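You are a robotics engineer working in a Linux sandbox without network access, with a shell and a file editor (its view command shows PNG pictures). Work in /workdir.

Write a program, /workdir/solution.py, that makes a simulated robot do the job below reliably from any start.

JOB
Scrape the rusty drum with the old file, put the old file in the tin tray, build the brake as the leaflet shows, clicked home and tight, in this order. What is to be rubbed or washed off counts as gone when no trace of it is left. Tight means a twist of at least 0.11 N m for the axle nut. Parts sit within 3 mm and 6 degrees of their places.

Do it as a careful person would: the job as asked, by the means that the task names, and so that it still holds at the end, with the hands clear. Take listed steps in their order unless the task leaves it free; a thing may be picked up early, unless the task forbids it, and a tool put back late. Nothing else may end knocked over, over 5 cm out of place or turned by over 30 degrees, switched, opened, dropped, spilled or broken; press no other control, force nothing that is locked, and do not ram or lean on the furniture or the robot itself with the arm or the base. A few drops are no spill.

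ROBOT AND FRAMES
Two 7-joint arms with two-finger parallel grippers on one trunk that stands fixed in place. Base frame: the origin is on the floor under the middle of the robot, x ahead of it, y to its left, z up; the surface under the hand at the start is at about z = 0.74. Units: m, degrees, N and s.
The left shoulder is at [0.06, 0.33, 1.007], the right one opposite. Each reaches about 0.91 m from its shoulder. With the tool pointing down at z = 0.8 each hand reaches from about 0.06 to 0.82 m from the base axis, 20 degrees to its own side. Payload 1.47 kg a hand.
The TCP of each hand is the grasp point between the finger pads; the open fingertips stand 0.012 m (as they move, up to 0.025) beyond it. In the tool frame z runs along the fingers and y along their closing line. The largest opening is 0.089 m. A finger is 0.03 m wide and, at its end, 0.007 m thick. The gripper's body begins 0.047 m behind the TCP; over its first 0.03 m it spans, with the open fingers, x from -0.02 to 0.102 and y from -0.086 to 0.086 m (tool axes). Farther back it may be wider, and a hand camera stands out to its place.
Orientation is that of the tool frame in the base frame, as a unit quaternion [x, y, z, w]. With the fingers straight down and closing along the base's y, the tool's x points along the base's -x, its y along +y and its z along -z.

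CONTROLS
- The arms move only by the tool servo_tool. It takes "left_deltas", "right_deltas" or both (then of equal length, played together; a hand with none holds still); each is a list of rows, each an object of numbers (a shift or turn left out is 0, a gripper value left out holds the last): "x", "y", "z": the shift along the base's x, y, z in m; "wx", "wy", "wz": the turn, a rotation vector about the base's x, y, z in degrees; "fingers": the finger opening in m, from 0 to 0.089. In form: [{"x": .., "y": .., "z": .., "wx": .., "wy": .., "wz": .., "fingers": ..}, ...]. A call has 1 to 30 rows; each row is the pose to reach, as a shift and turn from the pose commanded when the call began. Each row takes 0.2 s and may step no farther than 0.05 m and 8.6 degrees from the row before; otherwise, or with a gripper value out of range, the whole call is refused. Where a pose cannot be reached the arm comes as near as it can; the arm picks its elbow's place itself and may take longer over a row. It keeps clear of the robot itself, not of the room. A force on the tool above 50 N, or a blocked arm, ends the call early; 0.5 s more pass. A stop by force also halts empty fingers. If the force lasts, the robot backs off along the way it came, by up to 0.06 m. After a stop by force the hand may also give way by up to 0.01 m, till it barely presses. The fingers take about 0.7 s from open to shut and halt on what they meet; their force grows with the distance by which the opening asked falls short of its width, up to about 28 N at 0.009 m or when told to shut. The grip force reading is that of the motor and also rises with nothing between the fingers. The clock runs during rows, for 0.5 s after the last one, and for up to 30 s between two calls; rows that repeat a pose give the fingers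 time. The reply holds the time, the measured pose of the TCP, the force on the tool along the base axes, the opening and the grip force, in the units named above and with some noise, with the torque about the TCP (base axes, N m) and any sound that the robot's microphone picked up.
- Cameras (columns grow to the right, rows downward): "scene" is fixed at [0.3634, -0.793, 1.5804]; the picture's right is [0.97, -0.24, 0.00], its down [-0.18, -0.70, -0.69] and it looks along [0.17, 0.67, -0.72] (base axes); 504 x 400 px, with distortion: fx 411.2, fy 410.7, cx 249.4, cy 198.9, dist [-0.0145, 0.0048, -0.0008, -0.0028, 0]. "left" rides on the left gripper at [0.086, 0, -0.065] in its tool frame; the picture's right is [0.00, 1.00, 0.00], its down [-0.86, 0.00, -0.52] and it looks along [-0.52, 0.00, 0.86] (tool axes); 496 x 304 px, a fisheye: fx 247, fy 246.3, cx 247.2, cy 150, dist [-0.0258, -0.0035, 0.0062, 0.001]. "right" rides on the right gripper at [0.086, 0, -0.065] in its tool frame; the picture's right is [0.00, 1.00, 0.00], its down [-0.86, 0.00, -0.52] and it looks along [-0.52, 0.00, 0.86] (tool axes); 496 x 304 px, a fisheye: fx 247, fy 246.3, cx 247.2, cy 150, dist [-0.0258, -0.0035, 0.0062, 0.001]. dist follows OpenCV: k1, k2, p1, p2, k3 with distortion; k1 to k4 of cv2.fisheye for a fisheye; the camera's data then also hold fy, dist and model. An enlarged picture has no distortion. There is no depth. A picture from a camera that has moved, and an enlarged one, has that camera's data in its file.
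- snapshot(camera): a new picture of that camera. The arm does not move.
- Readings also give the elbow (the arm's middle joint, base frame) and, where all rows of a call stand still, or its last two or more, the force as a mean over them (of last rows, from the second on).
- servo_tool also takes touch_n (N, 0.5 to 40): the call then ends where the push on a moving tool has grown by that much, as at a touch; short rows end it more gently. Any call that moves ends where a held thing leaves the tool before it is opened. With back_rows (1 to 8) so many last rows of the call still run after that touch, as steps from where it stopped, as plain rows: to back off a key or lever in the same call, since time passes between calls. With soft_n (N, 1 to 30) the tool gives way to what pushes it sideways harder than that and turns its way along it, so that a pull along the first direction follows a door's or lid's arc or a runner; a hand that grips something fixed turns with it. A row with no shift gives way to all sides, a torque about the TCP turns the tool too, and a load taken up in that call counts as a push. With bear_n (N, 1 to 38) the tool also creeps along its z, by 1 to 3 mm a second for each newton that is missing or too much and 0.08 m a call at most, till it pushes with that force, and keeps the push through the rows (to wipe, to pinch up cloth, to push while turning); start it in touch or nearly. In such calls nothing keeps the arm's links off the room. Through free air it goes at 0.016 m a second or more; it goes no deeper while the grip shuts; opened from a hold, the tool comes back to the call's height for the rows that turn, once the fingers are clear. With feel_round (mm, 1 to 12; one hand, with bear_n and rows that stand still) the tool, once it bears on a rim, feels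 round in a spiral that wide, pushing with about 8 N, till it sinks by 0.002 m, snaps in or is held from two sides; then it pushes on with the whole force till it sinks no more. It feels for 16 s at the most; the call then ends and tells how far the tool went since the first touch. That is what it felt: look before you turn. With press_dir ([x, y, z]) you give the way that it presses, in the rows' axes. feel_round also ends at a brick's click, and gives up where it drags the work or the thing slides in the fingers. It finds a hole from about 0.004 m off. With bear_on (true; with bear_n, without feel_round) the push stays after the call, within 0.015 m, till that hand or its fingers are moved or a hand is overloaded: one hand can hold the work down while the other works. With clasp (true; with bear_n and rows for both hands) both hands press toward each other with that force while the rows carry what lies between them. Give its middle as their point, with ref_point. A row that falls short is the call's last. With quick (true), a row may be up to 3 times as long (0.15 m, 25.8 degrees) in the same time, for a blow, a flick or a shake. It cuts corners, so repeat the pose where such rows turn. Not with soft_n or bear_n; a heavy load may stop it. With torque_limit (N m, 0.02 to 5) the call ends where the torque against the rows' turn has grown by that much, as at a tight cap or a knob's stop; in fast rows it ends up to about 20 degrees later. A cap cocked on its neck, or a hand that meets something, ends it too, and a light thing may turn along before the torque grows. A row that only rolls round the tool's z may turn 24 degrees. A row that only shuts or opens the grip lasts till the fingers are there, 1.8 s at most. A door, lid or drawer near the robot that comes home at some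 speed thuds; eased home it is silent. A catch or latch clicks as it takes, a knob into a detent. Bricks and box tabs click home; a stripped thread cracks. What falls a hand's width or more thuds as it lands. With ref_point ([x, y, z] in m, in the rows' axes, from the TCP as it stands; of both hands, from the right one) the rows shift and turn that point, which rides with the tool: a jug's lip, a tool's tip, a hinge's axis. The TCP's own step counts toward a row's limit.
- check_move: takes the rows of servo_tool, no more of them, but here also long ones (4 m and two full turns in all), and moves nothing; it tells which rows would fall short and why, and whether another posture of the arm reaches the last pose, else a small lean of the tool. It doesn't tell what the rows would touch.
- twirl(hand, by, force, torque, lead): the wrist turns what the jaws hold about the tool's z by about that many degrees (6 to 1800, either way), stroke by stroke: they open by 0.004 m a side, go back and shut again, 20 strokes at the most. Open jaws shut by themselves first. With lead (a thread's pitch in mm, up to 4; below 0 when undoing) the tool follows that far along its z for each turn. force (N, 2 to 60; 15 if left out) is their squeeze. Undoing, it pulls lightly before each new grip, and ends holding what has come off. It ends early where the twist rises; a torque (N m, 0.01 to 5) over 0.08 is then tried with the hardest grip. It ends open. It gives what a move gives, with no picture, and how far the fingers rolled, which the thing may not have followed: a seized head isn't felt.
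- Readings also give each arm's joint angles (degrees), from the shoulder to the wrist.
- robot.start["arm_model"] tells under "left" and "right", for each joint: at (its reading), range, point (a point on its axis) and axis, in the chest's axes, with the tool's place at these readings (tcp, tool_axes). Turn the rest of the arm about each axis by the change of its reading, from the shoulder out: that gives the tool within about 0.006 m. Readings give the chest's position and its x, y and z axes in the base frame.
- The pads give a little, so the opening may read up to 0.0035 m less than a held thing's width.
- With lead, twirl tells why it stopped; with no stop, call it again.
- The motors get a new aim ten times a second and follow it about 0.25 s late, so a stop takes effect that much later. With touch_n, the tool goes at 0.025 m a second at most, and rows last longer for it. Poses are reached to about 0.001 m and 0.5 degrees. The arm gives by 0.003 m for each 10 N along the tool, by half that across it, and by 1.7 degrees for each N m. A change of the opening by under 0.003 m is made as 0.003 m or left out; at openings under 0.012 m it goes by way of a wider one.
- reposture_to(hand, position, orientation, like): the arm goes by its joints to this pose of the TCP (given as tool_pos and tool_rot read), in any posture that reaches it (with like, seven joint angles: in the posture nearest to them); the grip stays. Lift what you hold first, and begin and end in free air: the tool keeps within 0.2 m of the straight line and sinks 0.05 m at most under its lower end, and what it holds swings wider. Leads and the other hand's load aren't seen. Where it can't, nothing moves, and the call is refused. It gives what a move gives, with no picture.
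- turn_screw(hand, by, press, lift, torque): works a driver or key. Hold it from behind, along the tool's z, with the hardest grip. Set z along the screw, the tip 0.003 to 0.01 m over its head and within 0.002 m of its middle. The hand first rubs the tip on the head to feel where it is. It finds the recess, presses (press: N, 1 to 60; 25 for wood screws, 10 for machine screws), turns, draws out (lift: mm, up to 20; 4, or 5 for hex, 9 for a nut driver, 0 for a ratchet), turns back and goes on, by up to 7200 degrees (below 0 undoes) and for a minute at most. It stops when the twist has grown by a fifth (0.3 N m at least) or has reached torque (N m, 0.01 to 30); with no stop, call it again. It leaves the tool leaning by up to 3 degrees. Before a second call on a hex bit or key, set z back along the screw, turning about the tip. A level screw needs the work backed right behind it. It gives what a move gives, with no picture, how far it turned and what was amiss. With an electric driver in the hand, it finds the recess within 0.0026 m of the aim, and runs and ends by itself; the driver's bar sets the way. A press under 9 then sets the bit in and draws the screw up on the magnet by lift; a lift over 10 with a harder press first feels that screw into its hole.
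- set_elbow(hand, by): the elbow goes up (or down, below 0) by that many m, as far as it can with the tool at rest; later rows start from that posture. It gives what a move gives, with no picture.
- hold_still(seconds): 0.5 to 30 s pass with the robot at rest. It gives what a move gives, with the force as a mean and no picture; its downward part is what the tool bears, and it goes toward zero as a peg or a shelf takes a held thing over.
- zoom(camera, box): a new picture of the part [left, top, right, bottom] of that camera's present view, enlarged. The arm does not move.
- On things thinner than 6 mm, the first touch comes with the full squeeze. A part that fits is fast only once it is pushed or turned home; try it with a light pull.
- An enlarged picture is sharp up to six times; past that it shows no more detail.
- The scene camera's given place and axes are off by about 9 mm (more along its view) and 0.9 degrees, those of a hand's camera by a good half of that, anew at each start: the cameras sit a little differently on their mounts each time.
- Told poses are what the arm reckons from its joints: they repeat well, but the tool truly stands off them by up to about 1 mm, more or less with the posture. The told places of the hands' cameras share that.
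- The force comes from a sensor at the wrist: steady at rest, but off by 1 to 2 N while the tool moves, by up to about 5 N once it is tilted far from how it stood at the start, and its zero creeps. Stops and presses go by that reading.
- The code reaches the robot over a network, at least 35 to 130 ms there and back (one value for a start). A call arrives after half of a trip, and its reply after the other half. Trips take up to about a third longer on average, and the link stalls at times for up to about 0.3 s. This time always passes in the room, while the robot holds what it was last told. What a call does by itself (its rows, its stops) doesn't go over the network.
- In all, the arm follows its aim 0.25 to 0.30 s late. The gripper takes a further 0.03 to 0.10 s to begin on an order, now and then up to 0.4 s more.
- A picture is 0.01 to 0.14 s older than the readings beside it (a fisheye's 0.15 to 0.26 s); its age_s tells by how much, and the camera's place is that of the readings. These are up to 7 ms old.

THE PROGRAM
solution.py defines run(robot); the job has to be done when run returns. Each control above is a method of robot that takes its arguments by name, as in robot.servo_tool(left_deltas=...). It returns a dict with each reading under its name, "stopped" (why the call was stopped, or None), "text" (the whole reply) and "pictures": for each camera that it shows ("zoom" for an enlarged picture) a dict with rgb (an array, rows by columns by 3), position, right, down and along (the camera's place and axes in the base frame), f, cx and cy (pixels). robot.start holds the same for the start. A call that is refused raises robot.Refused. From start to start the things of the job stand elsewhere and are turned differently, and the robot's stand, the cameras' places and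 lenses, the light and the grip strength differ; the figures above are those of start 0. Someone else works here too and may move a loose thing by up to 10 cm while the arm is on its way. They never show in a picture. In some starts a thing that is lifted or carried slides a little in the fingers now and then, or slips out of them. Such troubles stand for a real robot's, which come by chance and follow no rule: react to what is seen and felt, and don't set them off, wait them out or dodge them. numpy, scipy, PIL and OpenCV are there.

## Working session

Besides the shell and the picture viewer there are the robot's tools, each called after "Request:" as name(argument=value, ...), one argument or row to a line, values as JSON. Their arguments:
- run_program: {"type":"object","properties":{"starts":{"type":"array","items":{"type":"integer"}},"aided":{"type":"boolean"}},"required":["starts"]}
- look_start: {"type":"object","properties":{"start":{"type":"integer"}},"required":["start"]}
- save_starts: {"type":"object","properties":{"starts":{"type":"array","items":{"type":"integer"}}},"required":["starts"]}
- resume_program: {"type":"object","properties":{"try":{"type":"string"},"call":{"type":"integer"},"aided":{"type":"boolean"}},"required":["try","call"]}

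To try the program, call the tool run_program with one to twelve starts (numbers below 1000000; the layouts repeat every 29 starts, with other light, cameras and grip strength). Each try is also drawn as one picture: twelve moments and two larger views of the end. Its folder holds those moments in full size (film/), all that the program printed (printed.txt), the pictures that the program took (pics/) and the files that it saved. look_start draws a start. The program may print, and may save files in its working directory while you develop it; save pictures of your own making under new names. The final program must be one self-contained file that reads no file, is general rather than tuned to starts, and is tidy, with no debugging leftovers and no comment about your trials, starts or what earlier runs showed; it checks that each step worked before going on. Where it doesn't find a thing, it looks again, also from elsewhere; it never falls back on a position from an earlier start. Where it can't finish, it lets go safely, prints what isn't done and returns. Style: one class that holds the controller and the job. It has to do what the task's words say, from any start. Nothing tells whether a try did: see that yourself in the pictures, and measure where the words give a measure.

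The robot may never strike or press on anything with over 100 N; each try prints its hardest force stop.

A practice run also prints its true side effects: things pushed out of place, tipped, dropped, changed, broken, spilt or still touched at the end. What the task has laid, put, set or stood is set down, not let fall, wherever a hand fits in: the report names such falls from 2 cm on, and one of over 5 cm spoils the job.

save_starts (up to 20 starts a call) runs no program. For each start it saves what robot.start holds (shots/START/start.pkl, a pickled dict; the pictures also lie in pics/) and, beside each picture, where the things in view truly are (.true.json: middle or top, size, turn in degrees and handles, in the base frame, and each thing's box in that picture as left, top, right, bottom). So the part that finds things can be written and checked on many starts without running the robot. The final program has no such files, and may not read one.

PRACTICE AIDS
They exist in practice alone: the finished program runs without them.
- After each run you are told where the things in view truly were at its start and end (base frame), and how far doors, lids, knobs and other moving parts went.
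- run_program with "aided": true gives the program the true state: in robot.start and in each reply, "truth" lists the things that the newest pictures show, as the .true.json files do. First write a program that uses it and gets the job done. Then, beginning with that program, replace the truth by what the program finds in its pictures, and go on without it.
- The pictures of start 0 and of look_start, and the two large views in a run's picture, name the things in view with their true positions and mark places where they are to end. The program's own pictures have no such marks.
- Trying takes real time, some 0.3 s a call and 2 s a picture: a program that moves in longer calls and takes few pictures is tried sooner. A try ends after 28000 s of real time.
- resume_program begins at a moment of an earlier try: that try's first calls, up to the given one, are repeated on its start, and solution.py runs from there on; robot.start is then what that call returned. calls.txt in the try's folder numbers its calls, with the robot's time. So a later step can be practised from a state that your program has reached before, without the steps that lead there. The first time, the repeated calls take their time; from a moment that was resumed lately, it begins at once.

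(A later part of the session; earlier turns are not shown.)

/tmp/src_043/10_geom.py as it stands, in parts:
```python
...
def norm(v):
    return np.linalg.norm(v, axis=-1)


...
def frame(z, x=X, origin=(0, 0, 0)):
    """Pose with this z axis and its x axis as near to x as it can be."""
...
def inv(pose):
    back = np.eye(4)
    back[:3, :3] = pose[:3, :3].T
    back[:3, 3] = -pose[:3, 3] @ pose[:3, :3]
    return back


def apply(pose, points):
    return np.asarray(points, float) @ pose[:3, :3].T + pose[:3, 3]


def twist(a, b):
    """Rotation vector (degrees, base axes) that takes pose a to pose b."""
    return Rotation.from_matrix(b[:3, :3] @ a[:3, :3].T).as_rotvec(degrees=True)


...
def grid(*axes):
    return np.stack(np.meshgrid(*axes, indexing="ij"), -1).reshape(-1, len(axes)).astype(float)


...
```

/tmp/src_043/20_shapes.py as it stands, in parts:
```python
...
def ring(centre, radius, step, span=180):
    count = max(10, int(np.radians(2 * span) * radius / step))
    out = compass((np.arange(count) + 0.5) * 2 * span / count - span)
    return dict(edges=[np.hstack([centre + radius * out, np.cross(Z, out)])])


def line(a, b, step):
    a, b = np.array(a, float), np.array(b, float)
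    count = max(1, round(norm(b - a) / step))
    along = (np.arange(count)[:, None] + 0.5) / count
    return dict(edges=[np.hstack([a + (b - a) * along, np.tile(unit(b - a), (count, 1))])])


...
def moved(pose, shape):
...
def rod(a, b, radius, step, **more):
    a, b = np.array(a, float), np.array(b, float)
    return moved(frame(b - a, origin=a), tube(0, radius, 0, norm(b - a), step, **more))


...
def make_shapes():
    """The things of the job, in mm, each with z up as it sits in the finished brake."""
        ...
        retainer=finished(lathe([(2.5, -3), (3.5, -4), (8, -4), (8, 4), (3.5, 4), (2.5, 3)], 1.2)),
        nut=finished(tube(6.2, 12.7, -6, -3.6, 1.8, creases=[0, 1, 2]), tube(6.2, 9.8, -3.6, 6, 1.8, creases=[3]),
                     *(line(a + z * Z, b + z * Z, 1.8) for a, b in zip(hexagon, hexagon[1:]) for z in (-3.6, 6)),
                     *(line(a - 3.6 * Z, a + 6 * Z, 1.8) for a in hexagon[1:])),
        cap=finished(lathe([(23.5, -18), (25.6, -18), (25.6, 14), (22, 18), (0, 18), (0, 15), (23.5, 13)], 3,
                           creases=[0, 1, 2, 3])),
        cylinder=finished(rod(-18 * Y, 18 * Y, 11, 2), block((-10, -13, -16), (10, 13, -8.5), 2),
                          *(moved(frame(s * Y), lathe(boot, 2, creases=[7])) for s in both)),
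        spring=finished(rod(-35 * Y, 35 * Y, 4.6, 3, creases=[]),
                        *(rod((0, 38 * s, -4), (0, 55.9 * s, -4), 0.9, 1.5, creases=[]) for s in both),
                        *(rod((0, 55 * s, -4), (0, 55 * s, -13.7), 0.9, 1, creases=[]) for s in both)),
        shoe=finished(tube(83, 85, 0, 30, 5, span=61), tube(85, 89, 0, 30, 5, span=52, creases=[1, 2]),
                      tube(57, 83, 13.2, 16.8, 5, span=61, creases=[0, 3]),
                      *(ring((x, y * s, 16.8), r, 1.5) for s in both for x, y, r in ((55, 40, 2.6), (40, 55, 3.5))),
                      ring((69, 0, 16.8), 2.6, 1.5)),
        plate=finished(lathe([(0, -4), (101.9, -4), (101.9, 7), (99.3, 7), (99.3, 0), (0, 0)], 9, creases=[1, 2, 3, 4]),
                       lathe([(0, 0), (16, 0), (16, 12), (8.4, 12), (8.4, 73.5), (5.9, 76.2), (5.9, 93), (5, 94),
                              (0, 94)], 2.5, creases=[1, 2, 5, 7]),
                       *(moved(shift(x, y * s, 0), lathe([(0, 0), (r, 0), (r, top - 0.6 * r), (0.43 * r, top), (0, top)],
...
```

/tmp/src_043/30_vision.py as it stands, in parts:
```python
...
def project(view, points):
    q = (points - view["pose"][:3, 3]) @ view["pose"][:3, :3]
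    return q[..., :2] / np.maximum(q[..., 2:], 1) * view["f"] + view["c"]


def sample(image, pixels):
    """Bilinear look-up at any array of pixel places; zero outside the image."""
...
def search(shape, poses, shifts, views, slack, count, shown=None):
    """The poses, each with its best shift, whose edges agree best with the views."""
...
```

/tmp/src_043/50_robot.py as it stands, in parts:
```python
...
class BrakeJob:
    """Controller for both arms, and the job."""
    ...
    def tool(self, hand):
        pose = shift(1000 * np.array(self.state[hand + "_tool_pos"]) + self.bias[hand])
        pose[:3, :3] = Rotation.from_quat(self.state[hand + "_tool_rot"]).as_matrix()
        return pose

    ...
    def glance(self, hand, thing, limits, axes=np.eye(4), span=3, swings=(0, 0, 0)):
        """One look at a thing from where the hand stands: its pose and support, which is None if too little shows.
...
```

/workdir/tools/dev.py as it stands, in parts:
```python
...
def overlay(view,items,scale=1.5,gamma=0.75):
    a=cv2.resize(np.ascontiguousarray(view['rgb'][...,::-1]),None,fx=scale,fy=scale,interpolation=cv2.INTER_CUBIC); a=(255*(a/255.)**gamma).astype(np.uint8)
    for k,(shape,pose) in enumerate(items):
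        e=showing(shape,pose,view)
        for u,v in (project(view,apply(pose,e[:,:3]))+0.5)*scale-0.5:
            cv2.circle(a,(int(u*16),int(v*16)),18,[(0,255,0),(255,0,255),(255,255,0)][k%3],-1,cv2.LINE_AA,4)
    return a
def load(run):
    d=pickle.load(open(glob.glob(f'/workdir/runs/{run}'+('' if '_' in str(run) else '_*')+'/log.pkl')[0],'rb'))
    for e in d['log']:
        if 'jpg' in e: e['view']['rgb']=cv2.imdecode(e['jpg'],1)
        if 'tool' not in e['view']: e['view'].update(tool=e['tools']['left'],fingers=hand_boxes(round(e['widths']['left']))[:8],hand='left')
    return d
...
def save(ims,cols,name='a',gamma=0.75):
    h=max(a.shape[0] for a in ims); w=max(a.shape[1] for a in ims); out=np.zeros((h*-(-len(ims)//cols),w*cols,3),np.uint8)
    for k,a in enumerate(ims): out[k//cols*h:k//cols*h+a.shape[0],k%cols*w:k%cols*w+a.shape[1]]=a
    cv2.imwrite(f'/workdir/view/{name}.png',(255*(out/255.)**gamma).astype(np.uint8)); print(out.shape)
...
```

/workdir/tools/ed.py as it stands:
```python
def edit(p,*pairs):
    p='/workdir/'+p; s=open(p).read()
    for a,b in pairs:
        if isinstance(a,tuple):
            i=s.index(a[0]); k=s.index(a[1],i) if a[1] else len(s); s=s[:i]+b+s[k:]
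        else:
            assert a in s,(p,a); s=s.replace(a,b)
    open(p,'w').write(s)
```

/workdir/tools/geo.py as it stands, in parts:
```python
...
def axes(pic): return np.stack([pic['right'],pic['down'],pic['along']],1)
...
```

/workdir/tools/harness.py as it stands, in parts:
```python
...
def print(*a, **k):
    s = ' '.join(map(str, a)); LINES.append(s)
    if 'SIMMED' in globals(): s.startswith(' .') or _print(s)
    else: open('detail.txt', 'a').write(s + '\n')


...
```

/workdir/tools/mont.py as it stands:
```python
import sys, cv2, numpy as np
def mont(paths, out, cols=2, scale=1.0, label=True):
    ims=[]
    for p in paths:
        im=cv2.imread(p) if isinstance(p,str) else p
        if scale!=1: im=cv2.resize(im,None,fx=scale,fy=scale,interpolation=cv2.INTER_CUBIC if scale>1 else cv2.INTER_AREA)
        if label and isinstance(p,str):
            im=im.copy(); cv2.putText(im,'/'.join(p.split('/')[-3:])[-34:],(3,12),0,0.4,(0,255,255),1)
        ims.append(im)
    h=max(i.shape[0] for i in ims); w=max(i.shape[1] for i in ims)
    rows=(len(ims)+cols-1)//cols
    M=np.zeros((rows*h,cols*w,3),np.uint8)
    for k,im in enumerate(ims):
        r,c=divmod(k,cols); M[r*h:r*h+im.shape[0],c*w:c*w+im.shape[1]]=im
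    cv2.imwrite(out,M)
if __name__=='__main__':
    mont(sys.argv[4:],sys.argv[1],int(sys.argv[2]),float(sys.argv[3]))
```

```bash
cd /workdir && cat > /tmp/t4.py <<'E'
exec(open('/workdir/tools/dev.py').read())
import re
S=make_shapes(); j=BrakeJob.__new__(BrakeJob); j.shapes=S; j.screened=lambda v,t:v; ims=[]
for f in sorted(glob.glob('runs/0[34][039]_start*/detail.txt')):
    run=f.split('/')[1]; t=[l for l in open(f) if not l.startswith(' .') and 'posture' not in l]; d=None
    for a,b in zip(t,t[1:]):
        m=re.search(r'\[(\d+)\] held spring \[([^\]]*)\] \[([^\]]*)\] q (\S+)',a); k=re.search(r'touch \w+ off \[([^\]]*)\]',b)
        if not(m and k): continue
        d=d or load(run); e=d['log'][int(m[1])]; kind,pose=e['over'][0]; v=e['view']; j.picture=lambda *a:v; tool=v['tool']
        down = tool[:3, 1] * tool[2, 1] - Z + 0.01 * tool[:3, 2]; axes = frame(down, np.cross(tool[:3, 1], down), tool[:3, 3])
        p,q=j.glance('left',dict(kind=kind,pose=pose),(1.5,0.4,1,8,4,0.5),axes,3,(12,0,0))
        T=float(k[1].split()[2]); print(run,m[1],'T',T,'lean %.0f'%np.degrees(np.arcsin(tool[2,0])),'q',m[4],'%.2f'%q,((p-pose)[:3,3]@axes[:3,:3]).round(1),(twist(pose,p)@axes[:3,:3]).round(0))
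        if T>5: ims.append(overlay(v,[(S[kind],pose),(S[kind],p)],1.0))
save(ims,3)
E
python3 /tmp/t4.py
```

```text
039_start0 83 T 3.1 lean 8 q 0.88 0.86 [-0.2 -0.1  0.2] [-1.  0.  0.]
039_start0 87 T 1.8 lean -50 q 0.79 0.76 [0.  0.  0.1] [ 0. -0. -0.]
039_start17 78 T 3.5 lean 8 q 0.72 0.74 [-0.2  0.   0. ] [1. 0. 0.]
039_start17 98 T 1.5 lean -8 q 0.79 0.82 [-0.3  0.  -0.1] [ 1. -0.  0.]
039_start3 94 T 2.6 lean 8 q 0.82 0.86 [-0.2  0.1  0. ] [ 1.  0. -0.]
039_start3 98 T 3.1 lean -36 q 0.89 0.93 [-0.1  0.   0. ] [ 1. -0. -0.]
040_start10 99 T 2.5 lean 8 q 0.87 0.87 [0.  0.1 0.2] [ 1. -1.  0.]
040_start10 103 T 4.2 lean -50 q 0.6 0.70 [ 0.  -0.   1.4] [-2. -2. -0.]
040_start10 104 T 1.4 lean -52 q 0.62 0.64 [-0.1  0.1 -0.1] [1. 0. 0.]
040_start10 139 T 1.1 lean -24 q 0.75 0.77 [ 0.1 -0.1 -0.2] [-0.  1.  0.]
040_start12 106 T 0.6 lean 8 q 0.79 0.83 [0.6 0.1 0. ] [1. 1. 0.]
040_start12 110 T 2.5 lean 36 q 0.7 0.71 [-0.1  0.   0.1] [ 0. -0. -0.]
040_start14 99 T 0.9 lean -8 q 0.73 0.82 [-0.1  0.  -0.1] [3. 1. 0.]
040_start14 103 T 2.0 lean -24 q 0.69 0.79 [ 0.  0. -0.] [ 3.  0. -0.]
040_start15 117 T 1.7 lean 8 q 0.86 0.87 [-0.3  0.1  0. ] [ 2.  1. -0.]
040_start15 121 T 0.3 lean 36 q 0.84 0.87 [0.  0.1 0. ] [ 1. -0. -0.]
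040_start16 114 T 3.1 lean -8 q 0.86 0.86 [ 0. -0.  0.] [-1. -1. -0.]
040_start16 118 T 2.7 lean -36 q 0.85 0.85 [ 0.1  0.  -0.1] [-1. -0. -0.]
040_start18 120 T 2.0 lean -8 q 0.71 0.73 [ 0.   0.  -0.1] [ 1. -1.  0.]
040_start18 124 T 2.3 lean 36 q 0.83 0.84 [-0.2  0.   0.1] [-1.  0.  0.]
043_start12 138 T 2.7 lean -8 q 0.79 0.77 [0.1 0.1 0. ] [ 1. -1.  0.]
043_start12 142 T 8.3 lean 36 q 0.67 0.68 [0.  0.3 0.1] [3. 0. 0.]
043_start3 122 T 8.1 lean 8 q 0.69 0.79 [-0.3  0.3  0.1] [ 2. -0. -0.]
043_start3 202 T 2.6 lean -8 q 0.86 0.88 [0.2 0.1 0. ] [ 1. -0.  0.]
043_start3 206 T 3.2 lean -36 q 0.87 0.88 [-0.1  0.1  0.1] [-0.  0. -0.]
043_start4 101 T 3.1 lean 8 q 0.72 0.76 [0.1 0.1 0.1] [ 1. -0. -0.]
043_start4 105 T 2.9 lean 50 q 0.81 0.82 [-0.   0.   0.1] [1. 0. 0.]
043_start5 127 T 1.9 lean -8 q 0.88 0.90 [ 0.1 -0.   0.2] [-1. -0. -0.]
043_start5 131 T 1.9 lean 36 q 0.75 0.75 [-0.2  0.   0.2] [-0.  0.  0.]
043_start6 169 T 1.0 lean 8 q 0.87 0.86 [-0.1  0.  -0. ] [-0.  0. -0.]
043_start6 173 T 9.8 lean -36 q 0.78 0.82 [ 0.1 -0.2  0.2] [-4.  0. -0.]
043_start8 109 T 1.1 lean 8 q 0.83 0.82 [-0.1  0.   0.1] [1. 1. 0.]
043_start8 115 T 3.7 lean -36 q 0.82 0.82 [ 0.  -0.  -0.2] [-1.  1. -0.]
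043_start9 130 T 2.1 lean 36 q 0.83 0.83 [ 0. -0. -0.] [-0.  1.  0.]
043_start9 134 T 1.5 lean 36 q 0.83 0.81 [-0.   0.1 -0.1] [0. 0. 0.]
(496, 1488, 3)
```

View /workdir/view/a.png

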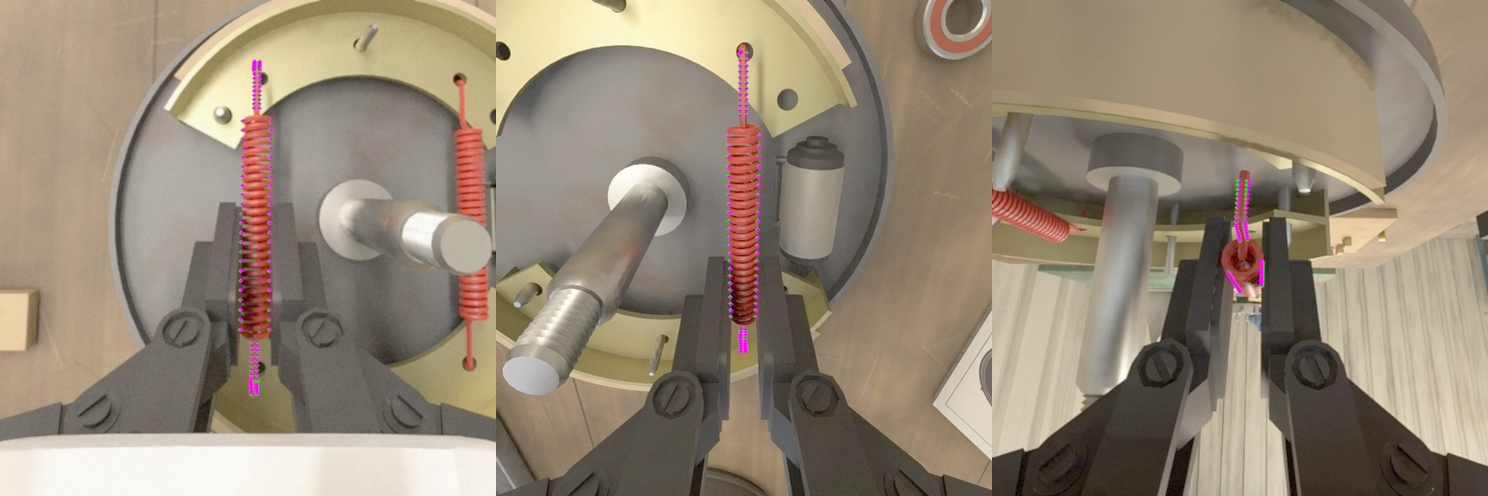

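```bash
cd /workdir && python3 - <<'E'
exec(open('/workdir/tools/ed.py').read())
edit('src/20_shapes.py',('(0, 55 * s, -13.7), 0.9, 1, creases=[])','(0, 55 * s, -13.7), 0.9, 1)'))
E
sed -i 's/(1.5,0.4,1,8,4,0.5),axes,3,(12,0,0)/(2.5,0.4,1.5,3,4,0.5),axes,3,(0,0,0)/; s/if T>5: ims.append(overlay(v,\[(S\[kind\],pose),(S\[kind\],p)\],1.0))/if T>4 or T<1.05: ims.append(overlay(v,[(S[kind],p)],2.0)[60:900,380:620])/; s/save(ims,3)/save(ims,8)/' /tmp/t4.py; python3 /tmp/t4.py
```

```text
039_start0 83 T 3.1 lean 8 q 0.88 0.87 [-0.1 -0.1  0.3] [-1.  0.  0.]
039_start0 87 T 1.8 lean -50 q 0.79 0.66 [ 0.1  0.  -0.1] [-0. -0. -0.]
039_start17 78 T 3.5 lean 8 q 0.72 0.73 [-0.2  0.   0. ] [1. 1. 0.]
039_start17 98 T 1.5 lean -8 q 0.79 0.81 [-0.4  0.  -0. ] [1. 0. 0.]
039_start3 94 T 2.6 lean 8 q 0.82 0.84 [-0.2  0.1  0. ] [ 1.  0. -0.]
039_start3 98 T 3.1 lean -36 q 0.89 0.80 [ 1.6 -0.   0.2] [ 0. -1. -0.]
040_start10 99 T 2.5 lean 8 q 0.87 0.87 [0.1 0.1 0.2] [ 1. -1.  0.]
040_start10 103 T 4.2 lean -50 q 0.6 0.70 [ 0.5 -0.   3.4] [0. 0. 0.]
040_start10 104 T 1.4 lean -52 q 0.62 0.59 [-0.3  0.1  0.1] [1. 0. 0.]
040_start10 139 T 1.1 lean -24 q 0.75 0.79 [ 1.1 -0.1 -0.4] [-0.  1.  0.]
040_start12 106 T 0.6 lean 8 q 0.79 0.85 [1.5 0.1 0. ] [0. 1. 0.]
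040_start12 110 T 2.5 lean 36 q 0.7 0.71 [-0.6  0.   0.6] [ 0. -0. -0.]
040_start14 99 T 0.9 lean -8 q 0.73 0.81 [-0.   0.  -0.3] [2. 1. 0.]
040_start14 103 T 2.0 lean -24 q 0.69 0.78 [ 0.1  0.  -0.1] [ 2. -1. -0.]
040_start15 117 T 1.7 lean 8 q 0.86 0.84 [ 0.8  0.2 -0.1] [ 2.  0. -0.]
040_start15 121 T 0.3 lean 36 q 0.84 0.87 [0.3 0.1 0.2] [ 1.  0. -0.]
040_start16 114 T 3.1 lean -8 q 0.86 0.84 [-0.4 -0.  -0.1] [-0. -0.  0.]
040_start16 118 T 2.7 lean -36 q 0.85 0.84 [ 0.7  0.  -0.2] [-1. -1. -0.]
040_start18 120 T 2.0 lean -8 q 0.71 0.74 [ 0.5 -0.  -0.1] [0. 0. 0.]
040_start18 124 T 2.3 lean 36 q 0.83 0.83 [-0.7  0.   0.2] [-1. -0.  0.]
043_start12 138 T 2.7 lean -8 q 0.79 0.81 [0.9 0.1 0.3] [ 1. -0. -0.]
043_start12 142 T 8.3 lean 36 q 0.67 0.68 [-0.8  0.1  0. ] [ 1. -1.  0.]
043_start3 122 T 8.1 lean 8 q 0.69 0.77 [ 0.4 -0.1  0.1] [ 1.  1. -0.]
043_start3 202 T 2.6 lean -8 q 0.86 0.86 [0.2 0.1 0.1] [ 1.  1. -0.]
043_start3 206 T 3.2 lean -36 q 0.87 0.81 [0.1 0.  0.4] [-1. -2. -0.]
043_start4 101 T 3.1 lean 8 q 0.72 0.77 [0.1 0.1 0.1] [ 1. -1. -0.]
043_start4 105 T 2.9 lean 50 q 0.81 0.84 [0.6 0.  0.4] [1. 0. 0.]
043_start5 127 T 1.9 lean -8 q 0.88 0.89 [-0.3 -0.   0.3] [-0.  1.  0.]
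043_start5 131 T 1.9 lean 36 q 0.75 0.77 [-0.2  0.1  0.4] [ 1. -0. -0.]
043_start6 169 T 1.0 lean 8 q 0.87 0.84 [ 0.   0.  -0.2] [-0. -0. -0.]
043_start6 173 T 9.8 lean -36 q 0.78 0.77 [ 0.9 -0.2  0.4] [-1. -1. -0.]
043_start8 109 T 1.1 lean 8 q 0.83 0.82 [0.  0.  0.3] [0. 1. 0.]
043_start8 115 T 3.7 lean -36 q 0.82 0.81 [-0.1  0.1  0.5] [ 1. -1.  0.]
043_start9 130 T 2.1 lean 36 q 0.83 0.84 [-0.2  0.   0.1] [-0.  0.  0.]
043_start9 134 T 1.5 lean 36 q 0.83 0.81 [-0.3  0.1 -0.2] [ 1. -0.  0.]
(840, 1920, 3)
```

View /workdir/view/a.png

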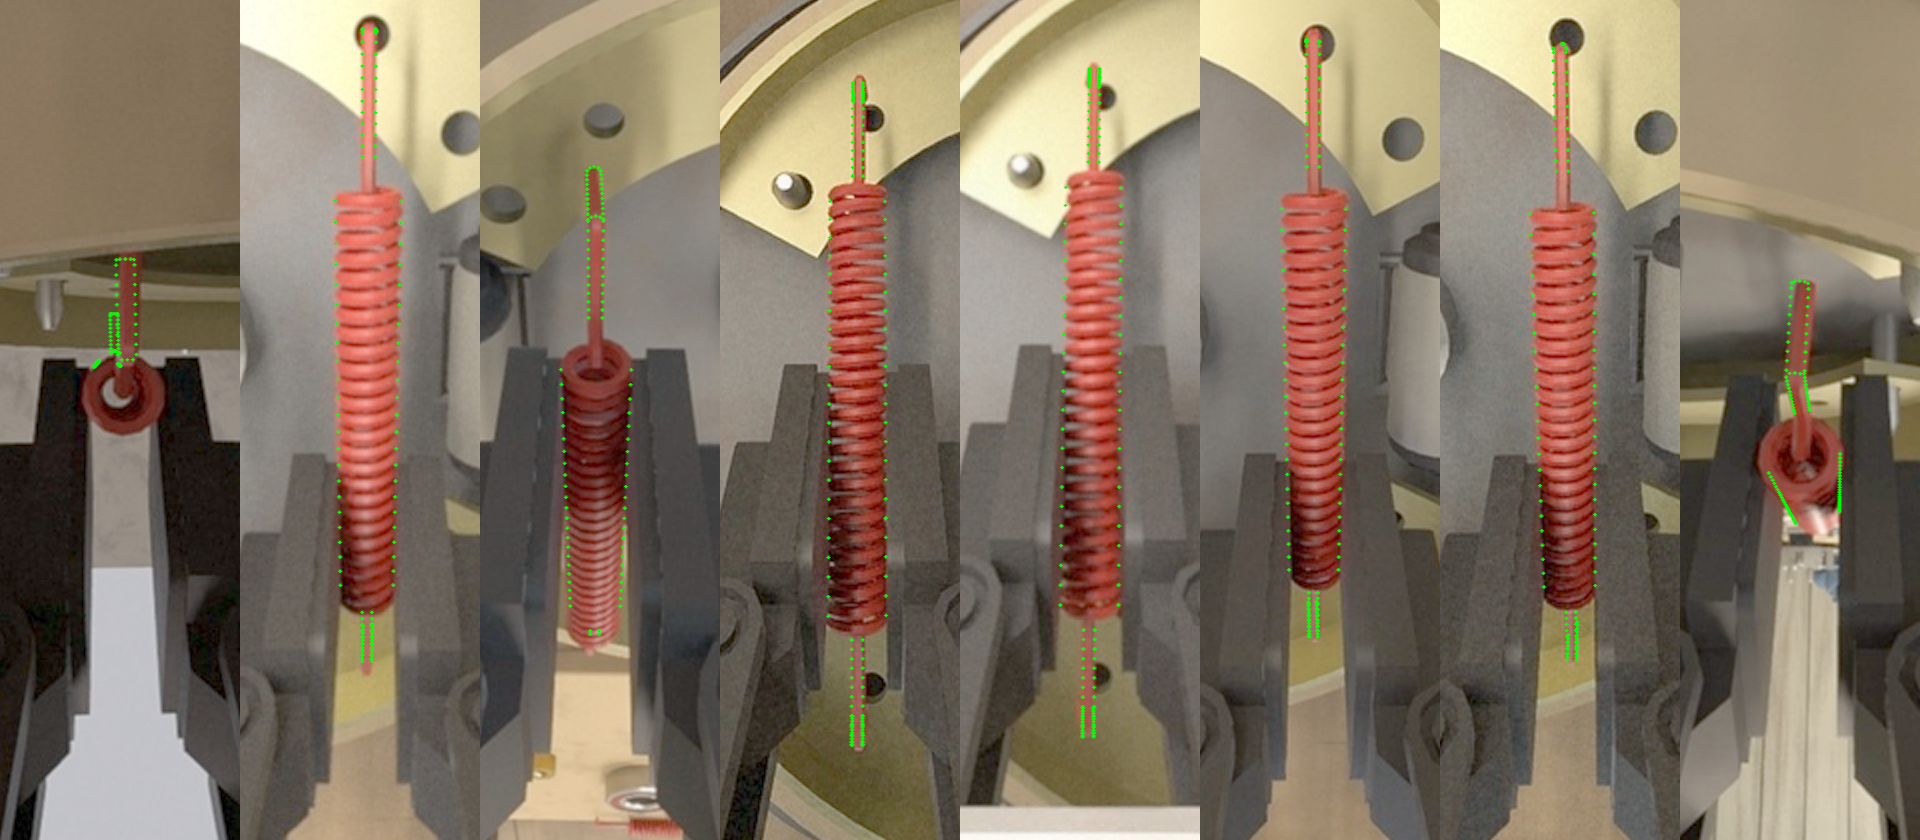

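```bash
cd /workdir && cat > /tmp/t5.py <<'E'
exec(open('/workdir/tools/dev.py').read())
S=make_shapes(); ims=[]
for run in ('043_start3','043_start4','043_start5','043_start8','043_start9','043_start12'):
    d=load(run)
    for e in d['log']:
        if e['tag']!='exam spring': continue
        pose=e['over'][0][1]; v=e['view']; eye=apply(inv(pose),v['pose'][:3,3])
        if abs(eye[1])>0.45*norm(eye) or abs(eye[0])<0.8*norm(eye): continue
        g=grid([0],np.arange(-62,62,1/12),np.arange(8,-17,-1/12)).reshape(1488,300,3).swapaxes(0,1)
        a=np.ascontiguousarray(sample(v['rgb'],project(v,apply(pose,g))).astype(np.uint8)[...,::-1])
        for y in (-55.9,-54.1,-35,35,54.1,55.9): cv2.line(a,(round((y+62)*12),0),(round((y+62)*12),299),(0,255,0),1)
        for z in (4.6,-4.6,-13.7): cv2.line(a,(0,round((8-z)*12)),(1487,round((8-z)*12)),(255,255,0),1)
        ims.append(a); break
save(ims[:3],1)
E
python3 /tmp/t5.py
```

```text
(900, 1488, 3)
```

View /workdir/view/a.png

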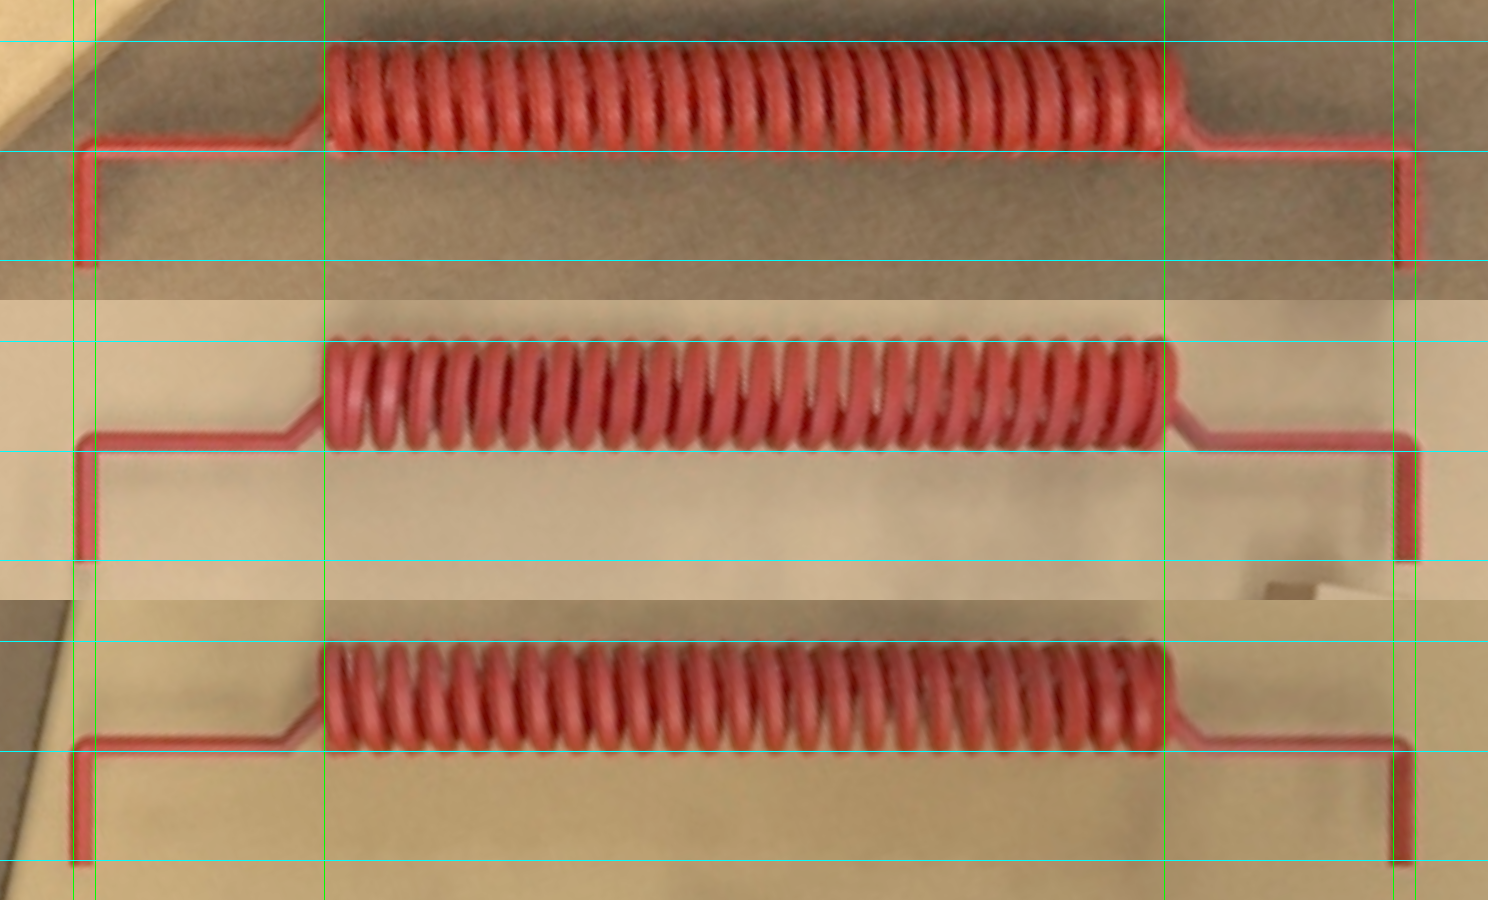

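```bash
cd /workdir && python3 - <<'E'
exec(open('/workdir/tools/ed.py').read())
edit('src/20_shapes.py',('rod(-35 * Y, 35 * Y, 4.6, 3, creases=[]),','rod(-35 * Y, 35 * Y, 4.6, 3, creases=[]),\n                        *(moved(frame(s * Y), ring(35.1 * Z, 4.2, 0.7)) for s in both),'))
E
python3 /tmp/t4.py | awk '{print $1,$2,$4,$6,$8,$9,$10,$11,$12,$13,$14,$15,$16}'
```

```text
039_start0 83 3.1 8 0.88 0.82 [-1.2 -0.1 0.3] [ 0. -1. -0.]
039_start0 87 1.8 -50 0.79 0.61 [1.7 0.1 0. ] [ 0. -0.
039_start17 78 3.5 8 0.72 0.75 [-1.6 -0.1 -0.2] [ 1. 3. -0.]
039_start17 98 1.5 -8 0.79 0.80 [ 0.3 0.1 -0.3] [1. 2. 0.]
039_start3 94 2.6 8 0.82 0.73 [-1.8 0. -0.1] [ 1. -0. -0.]
039_start3 98 3.1 -36 0.89 0.70 [0.4 0. 0.3] [ 1. -1. -0.]
040_start10 99 2.5 8 0.87 0.76 [-1.8 0.1 -0.2] [ 1. -0. -0.]
040_start10 103 4.2 -50 0.6 0.63 [-0.3 -0.2 3.3] [-1. -0. 0.] 
040_start10 104 1.4 -52 0.62 0.54 [1.2 0.1 0.1] [1. 1. 0.] 
040_start10 139 1.1 -24 0.75 0.81 [ 1.7 -0.1 -1. ] [-0. 1.
040_start12 106 0.6 8 0.79 0.78 [0.9 0.1 0.1] [ 1. -2. 0.]
040_start12 110 2.5 36 0.7 0.70 [-0.5 0. 0.8] [ 0. 0. -0.]
040_start14 99 0.9 -8 0.73 0.75 [-0.8 -0. -0.4] [1. 1. 0.] 
040_start14 103 2.0 -24 0.69 0.69 [-0.3 -0. 0.1] [ 1. -1. -0.]
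040_start15 117 1.7 8 0.86 0.80 [-0.1 0.1 -0.1] [ 2. -0. -0.]
040_start15 121 0.3 36 0.84 0.86 [0.1 0.1 0.2] [ 1. 0. -0.]
040_start16 114 3.1 -8 0.86 0.81 [ 0.3 0. -0.1] [ 0. -0.
040_start16 118 2.7 -36 0.85 0.78 [ 1. 0. -0.1] [-1. -1. -0.]
040_start18 120 2.0 -8 0.71 0.66 [ 0.5 -0. -0.2] [0. 0. 0.]
040_start18 124 2.3 36 0.83 0.84 [-0.6 0. 0.4] [-1. -0. 0.] 
043_start12 138 2.7 -8 0.79 0.73 [1. 0.1 0.4] [ 1. -1. 0.]
043_start12 142 8.3 36 0.67 0.66 [-0.1 0.1 0.3] [ 1. -1. 0.]
043_start3 122 8.1 8 0.69 0.75 [0.8 0. 0. ] [ 1. -2.
043_start3 202 2.6 -8 0.86 0.81 [0.2 0.1 0.1] [ 1. 1. -0.]
043_start3 206 3.2 -36 0.87 0.72 [ 0.1 -0. 0.5] [-1. -2. -0.]
043_start4 101 3.1 8 0.72 0.75 [0.2 0.1 0.1] [1. 0. 0.] 
043_start4 105 2.9 50 0.81 0.78 [ 1.6 -0. 0.2] [ 1. -0.
043_start5 127 1.9 -8 0.88 0.80 [-0.6 0. 0.2] [-0. 0. 0.] 
043_start5 131 1.9 36 0.75 0.74 [ 0.9 0. -0.1] [ 0. -1.
043_start6 169 1.0 8 0.87 0.75 [-0.3 0. -0.3] [-1. 2. 0.] 
043_start6 173 9.8 -36 0.78 0.68 [ 0.8 -0.2 0.4] [-1. -1. -0.]
043_start8 109 1.1 8 0.83 0.78 [-0.1 0. 0.2] [0. 0. 0.] 
043_start8 115 3.7 -36 0.82 0.70 [-0.1 0.1 0.5] [ 1. -1. 0.]
043_start9 130 2.1 36 0.83 0.83 [-0.1 0. 0.2] [-0. 0. 0.] 
043_start9 134 1.5 36 0.83 0.81 [ 0.1 0.1 -0. ] [0. 0.
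(840, 1920,           
```

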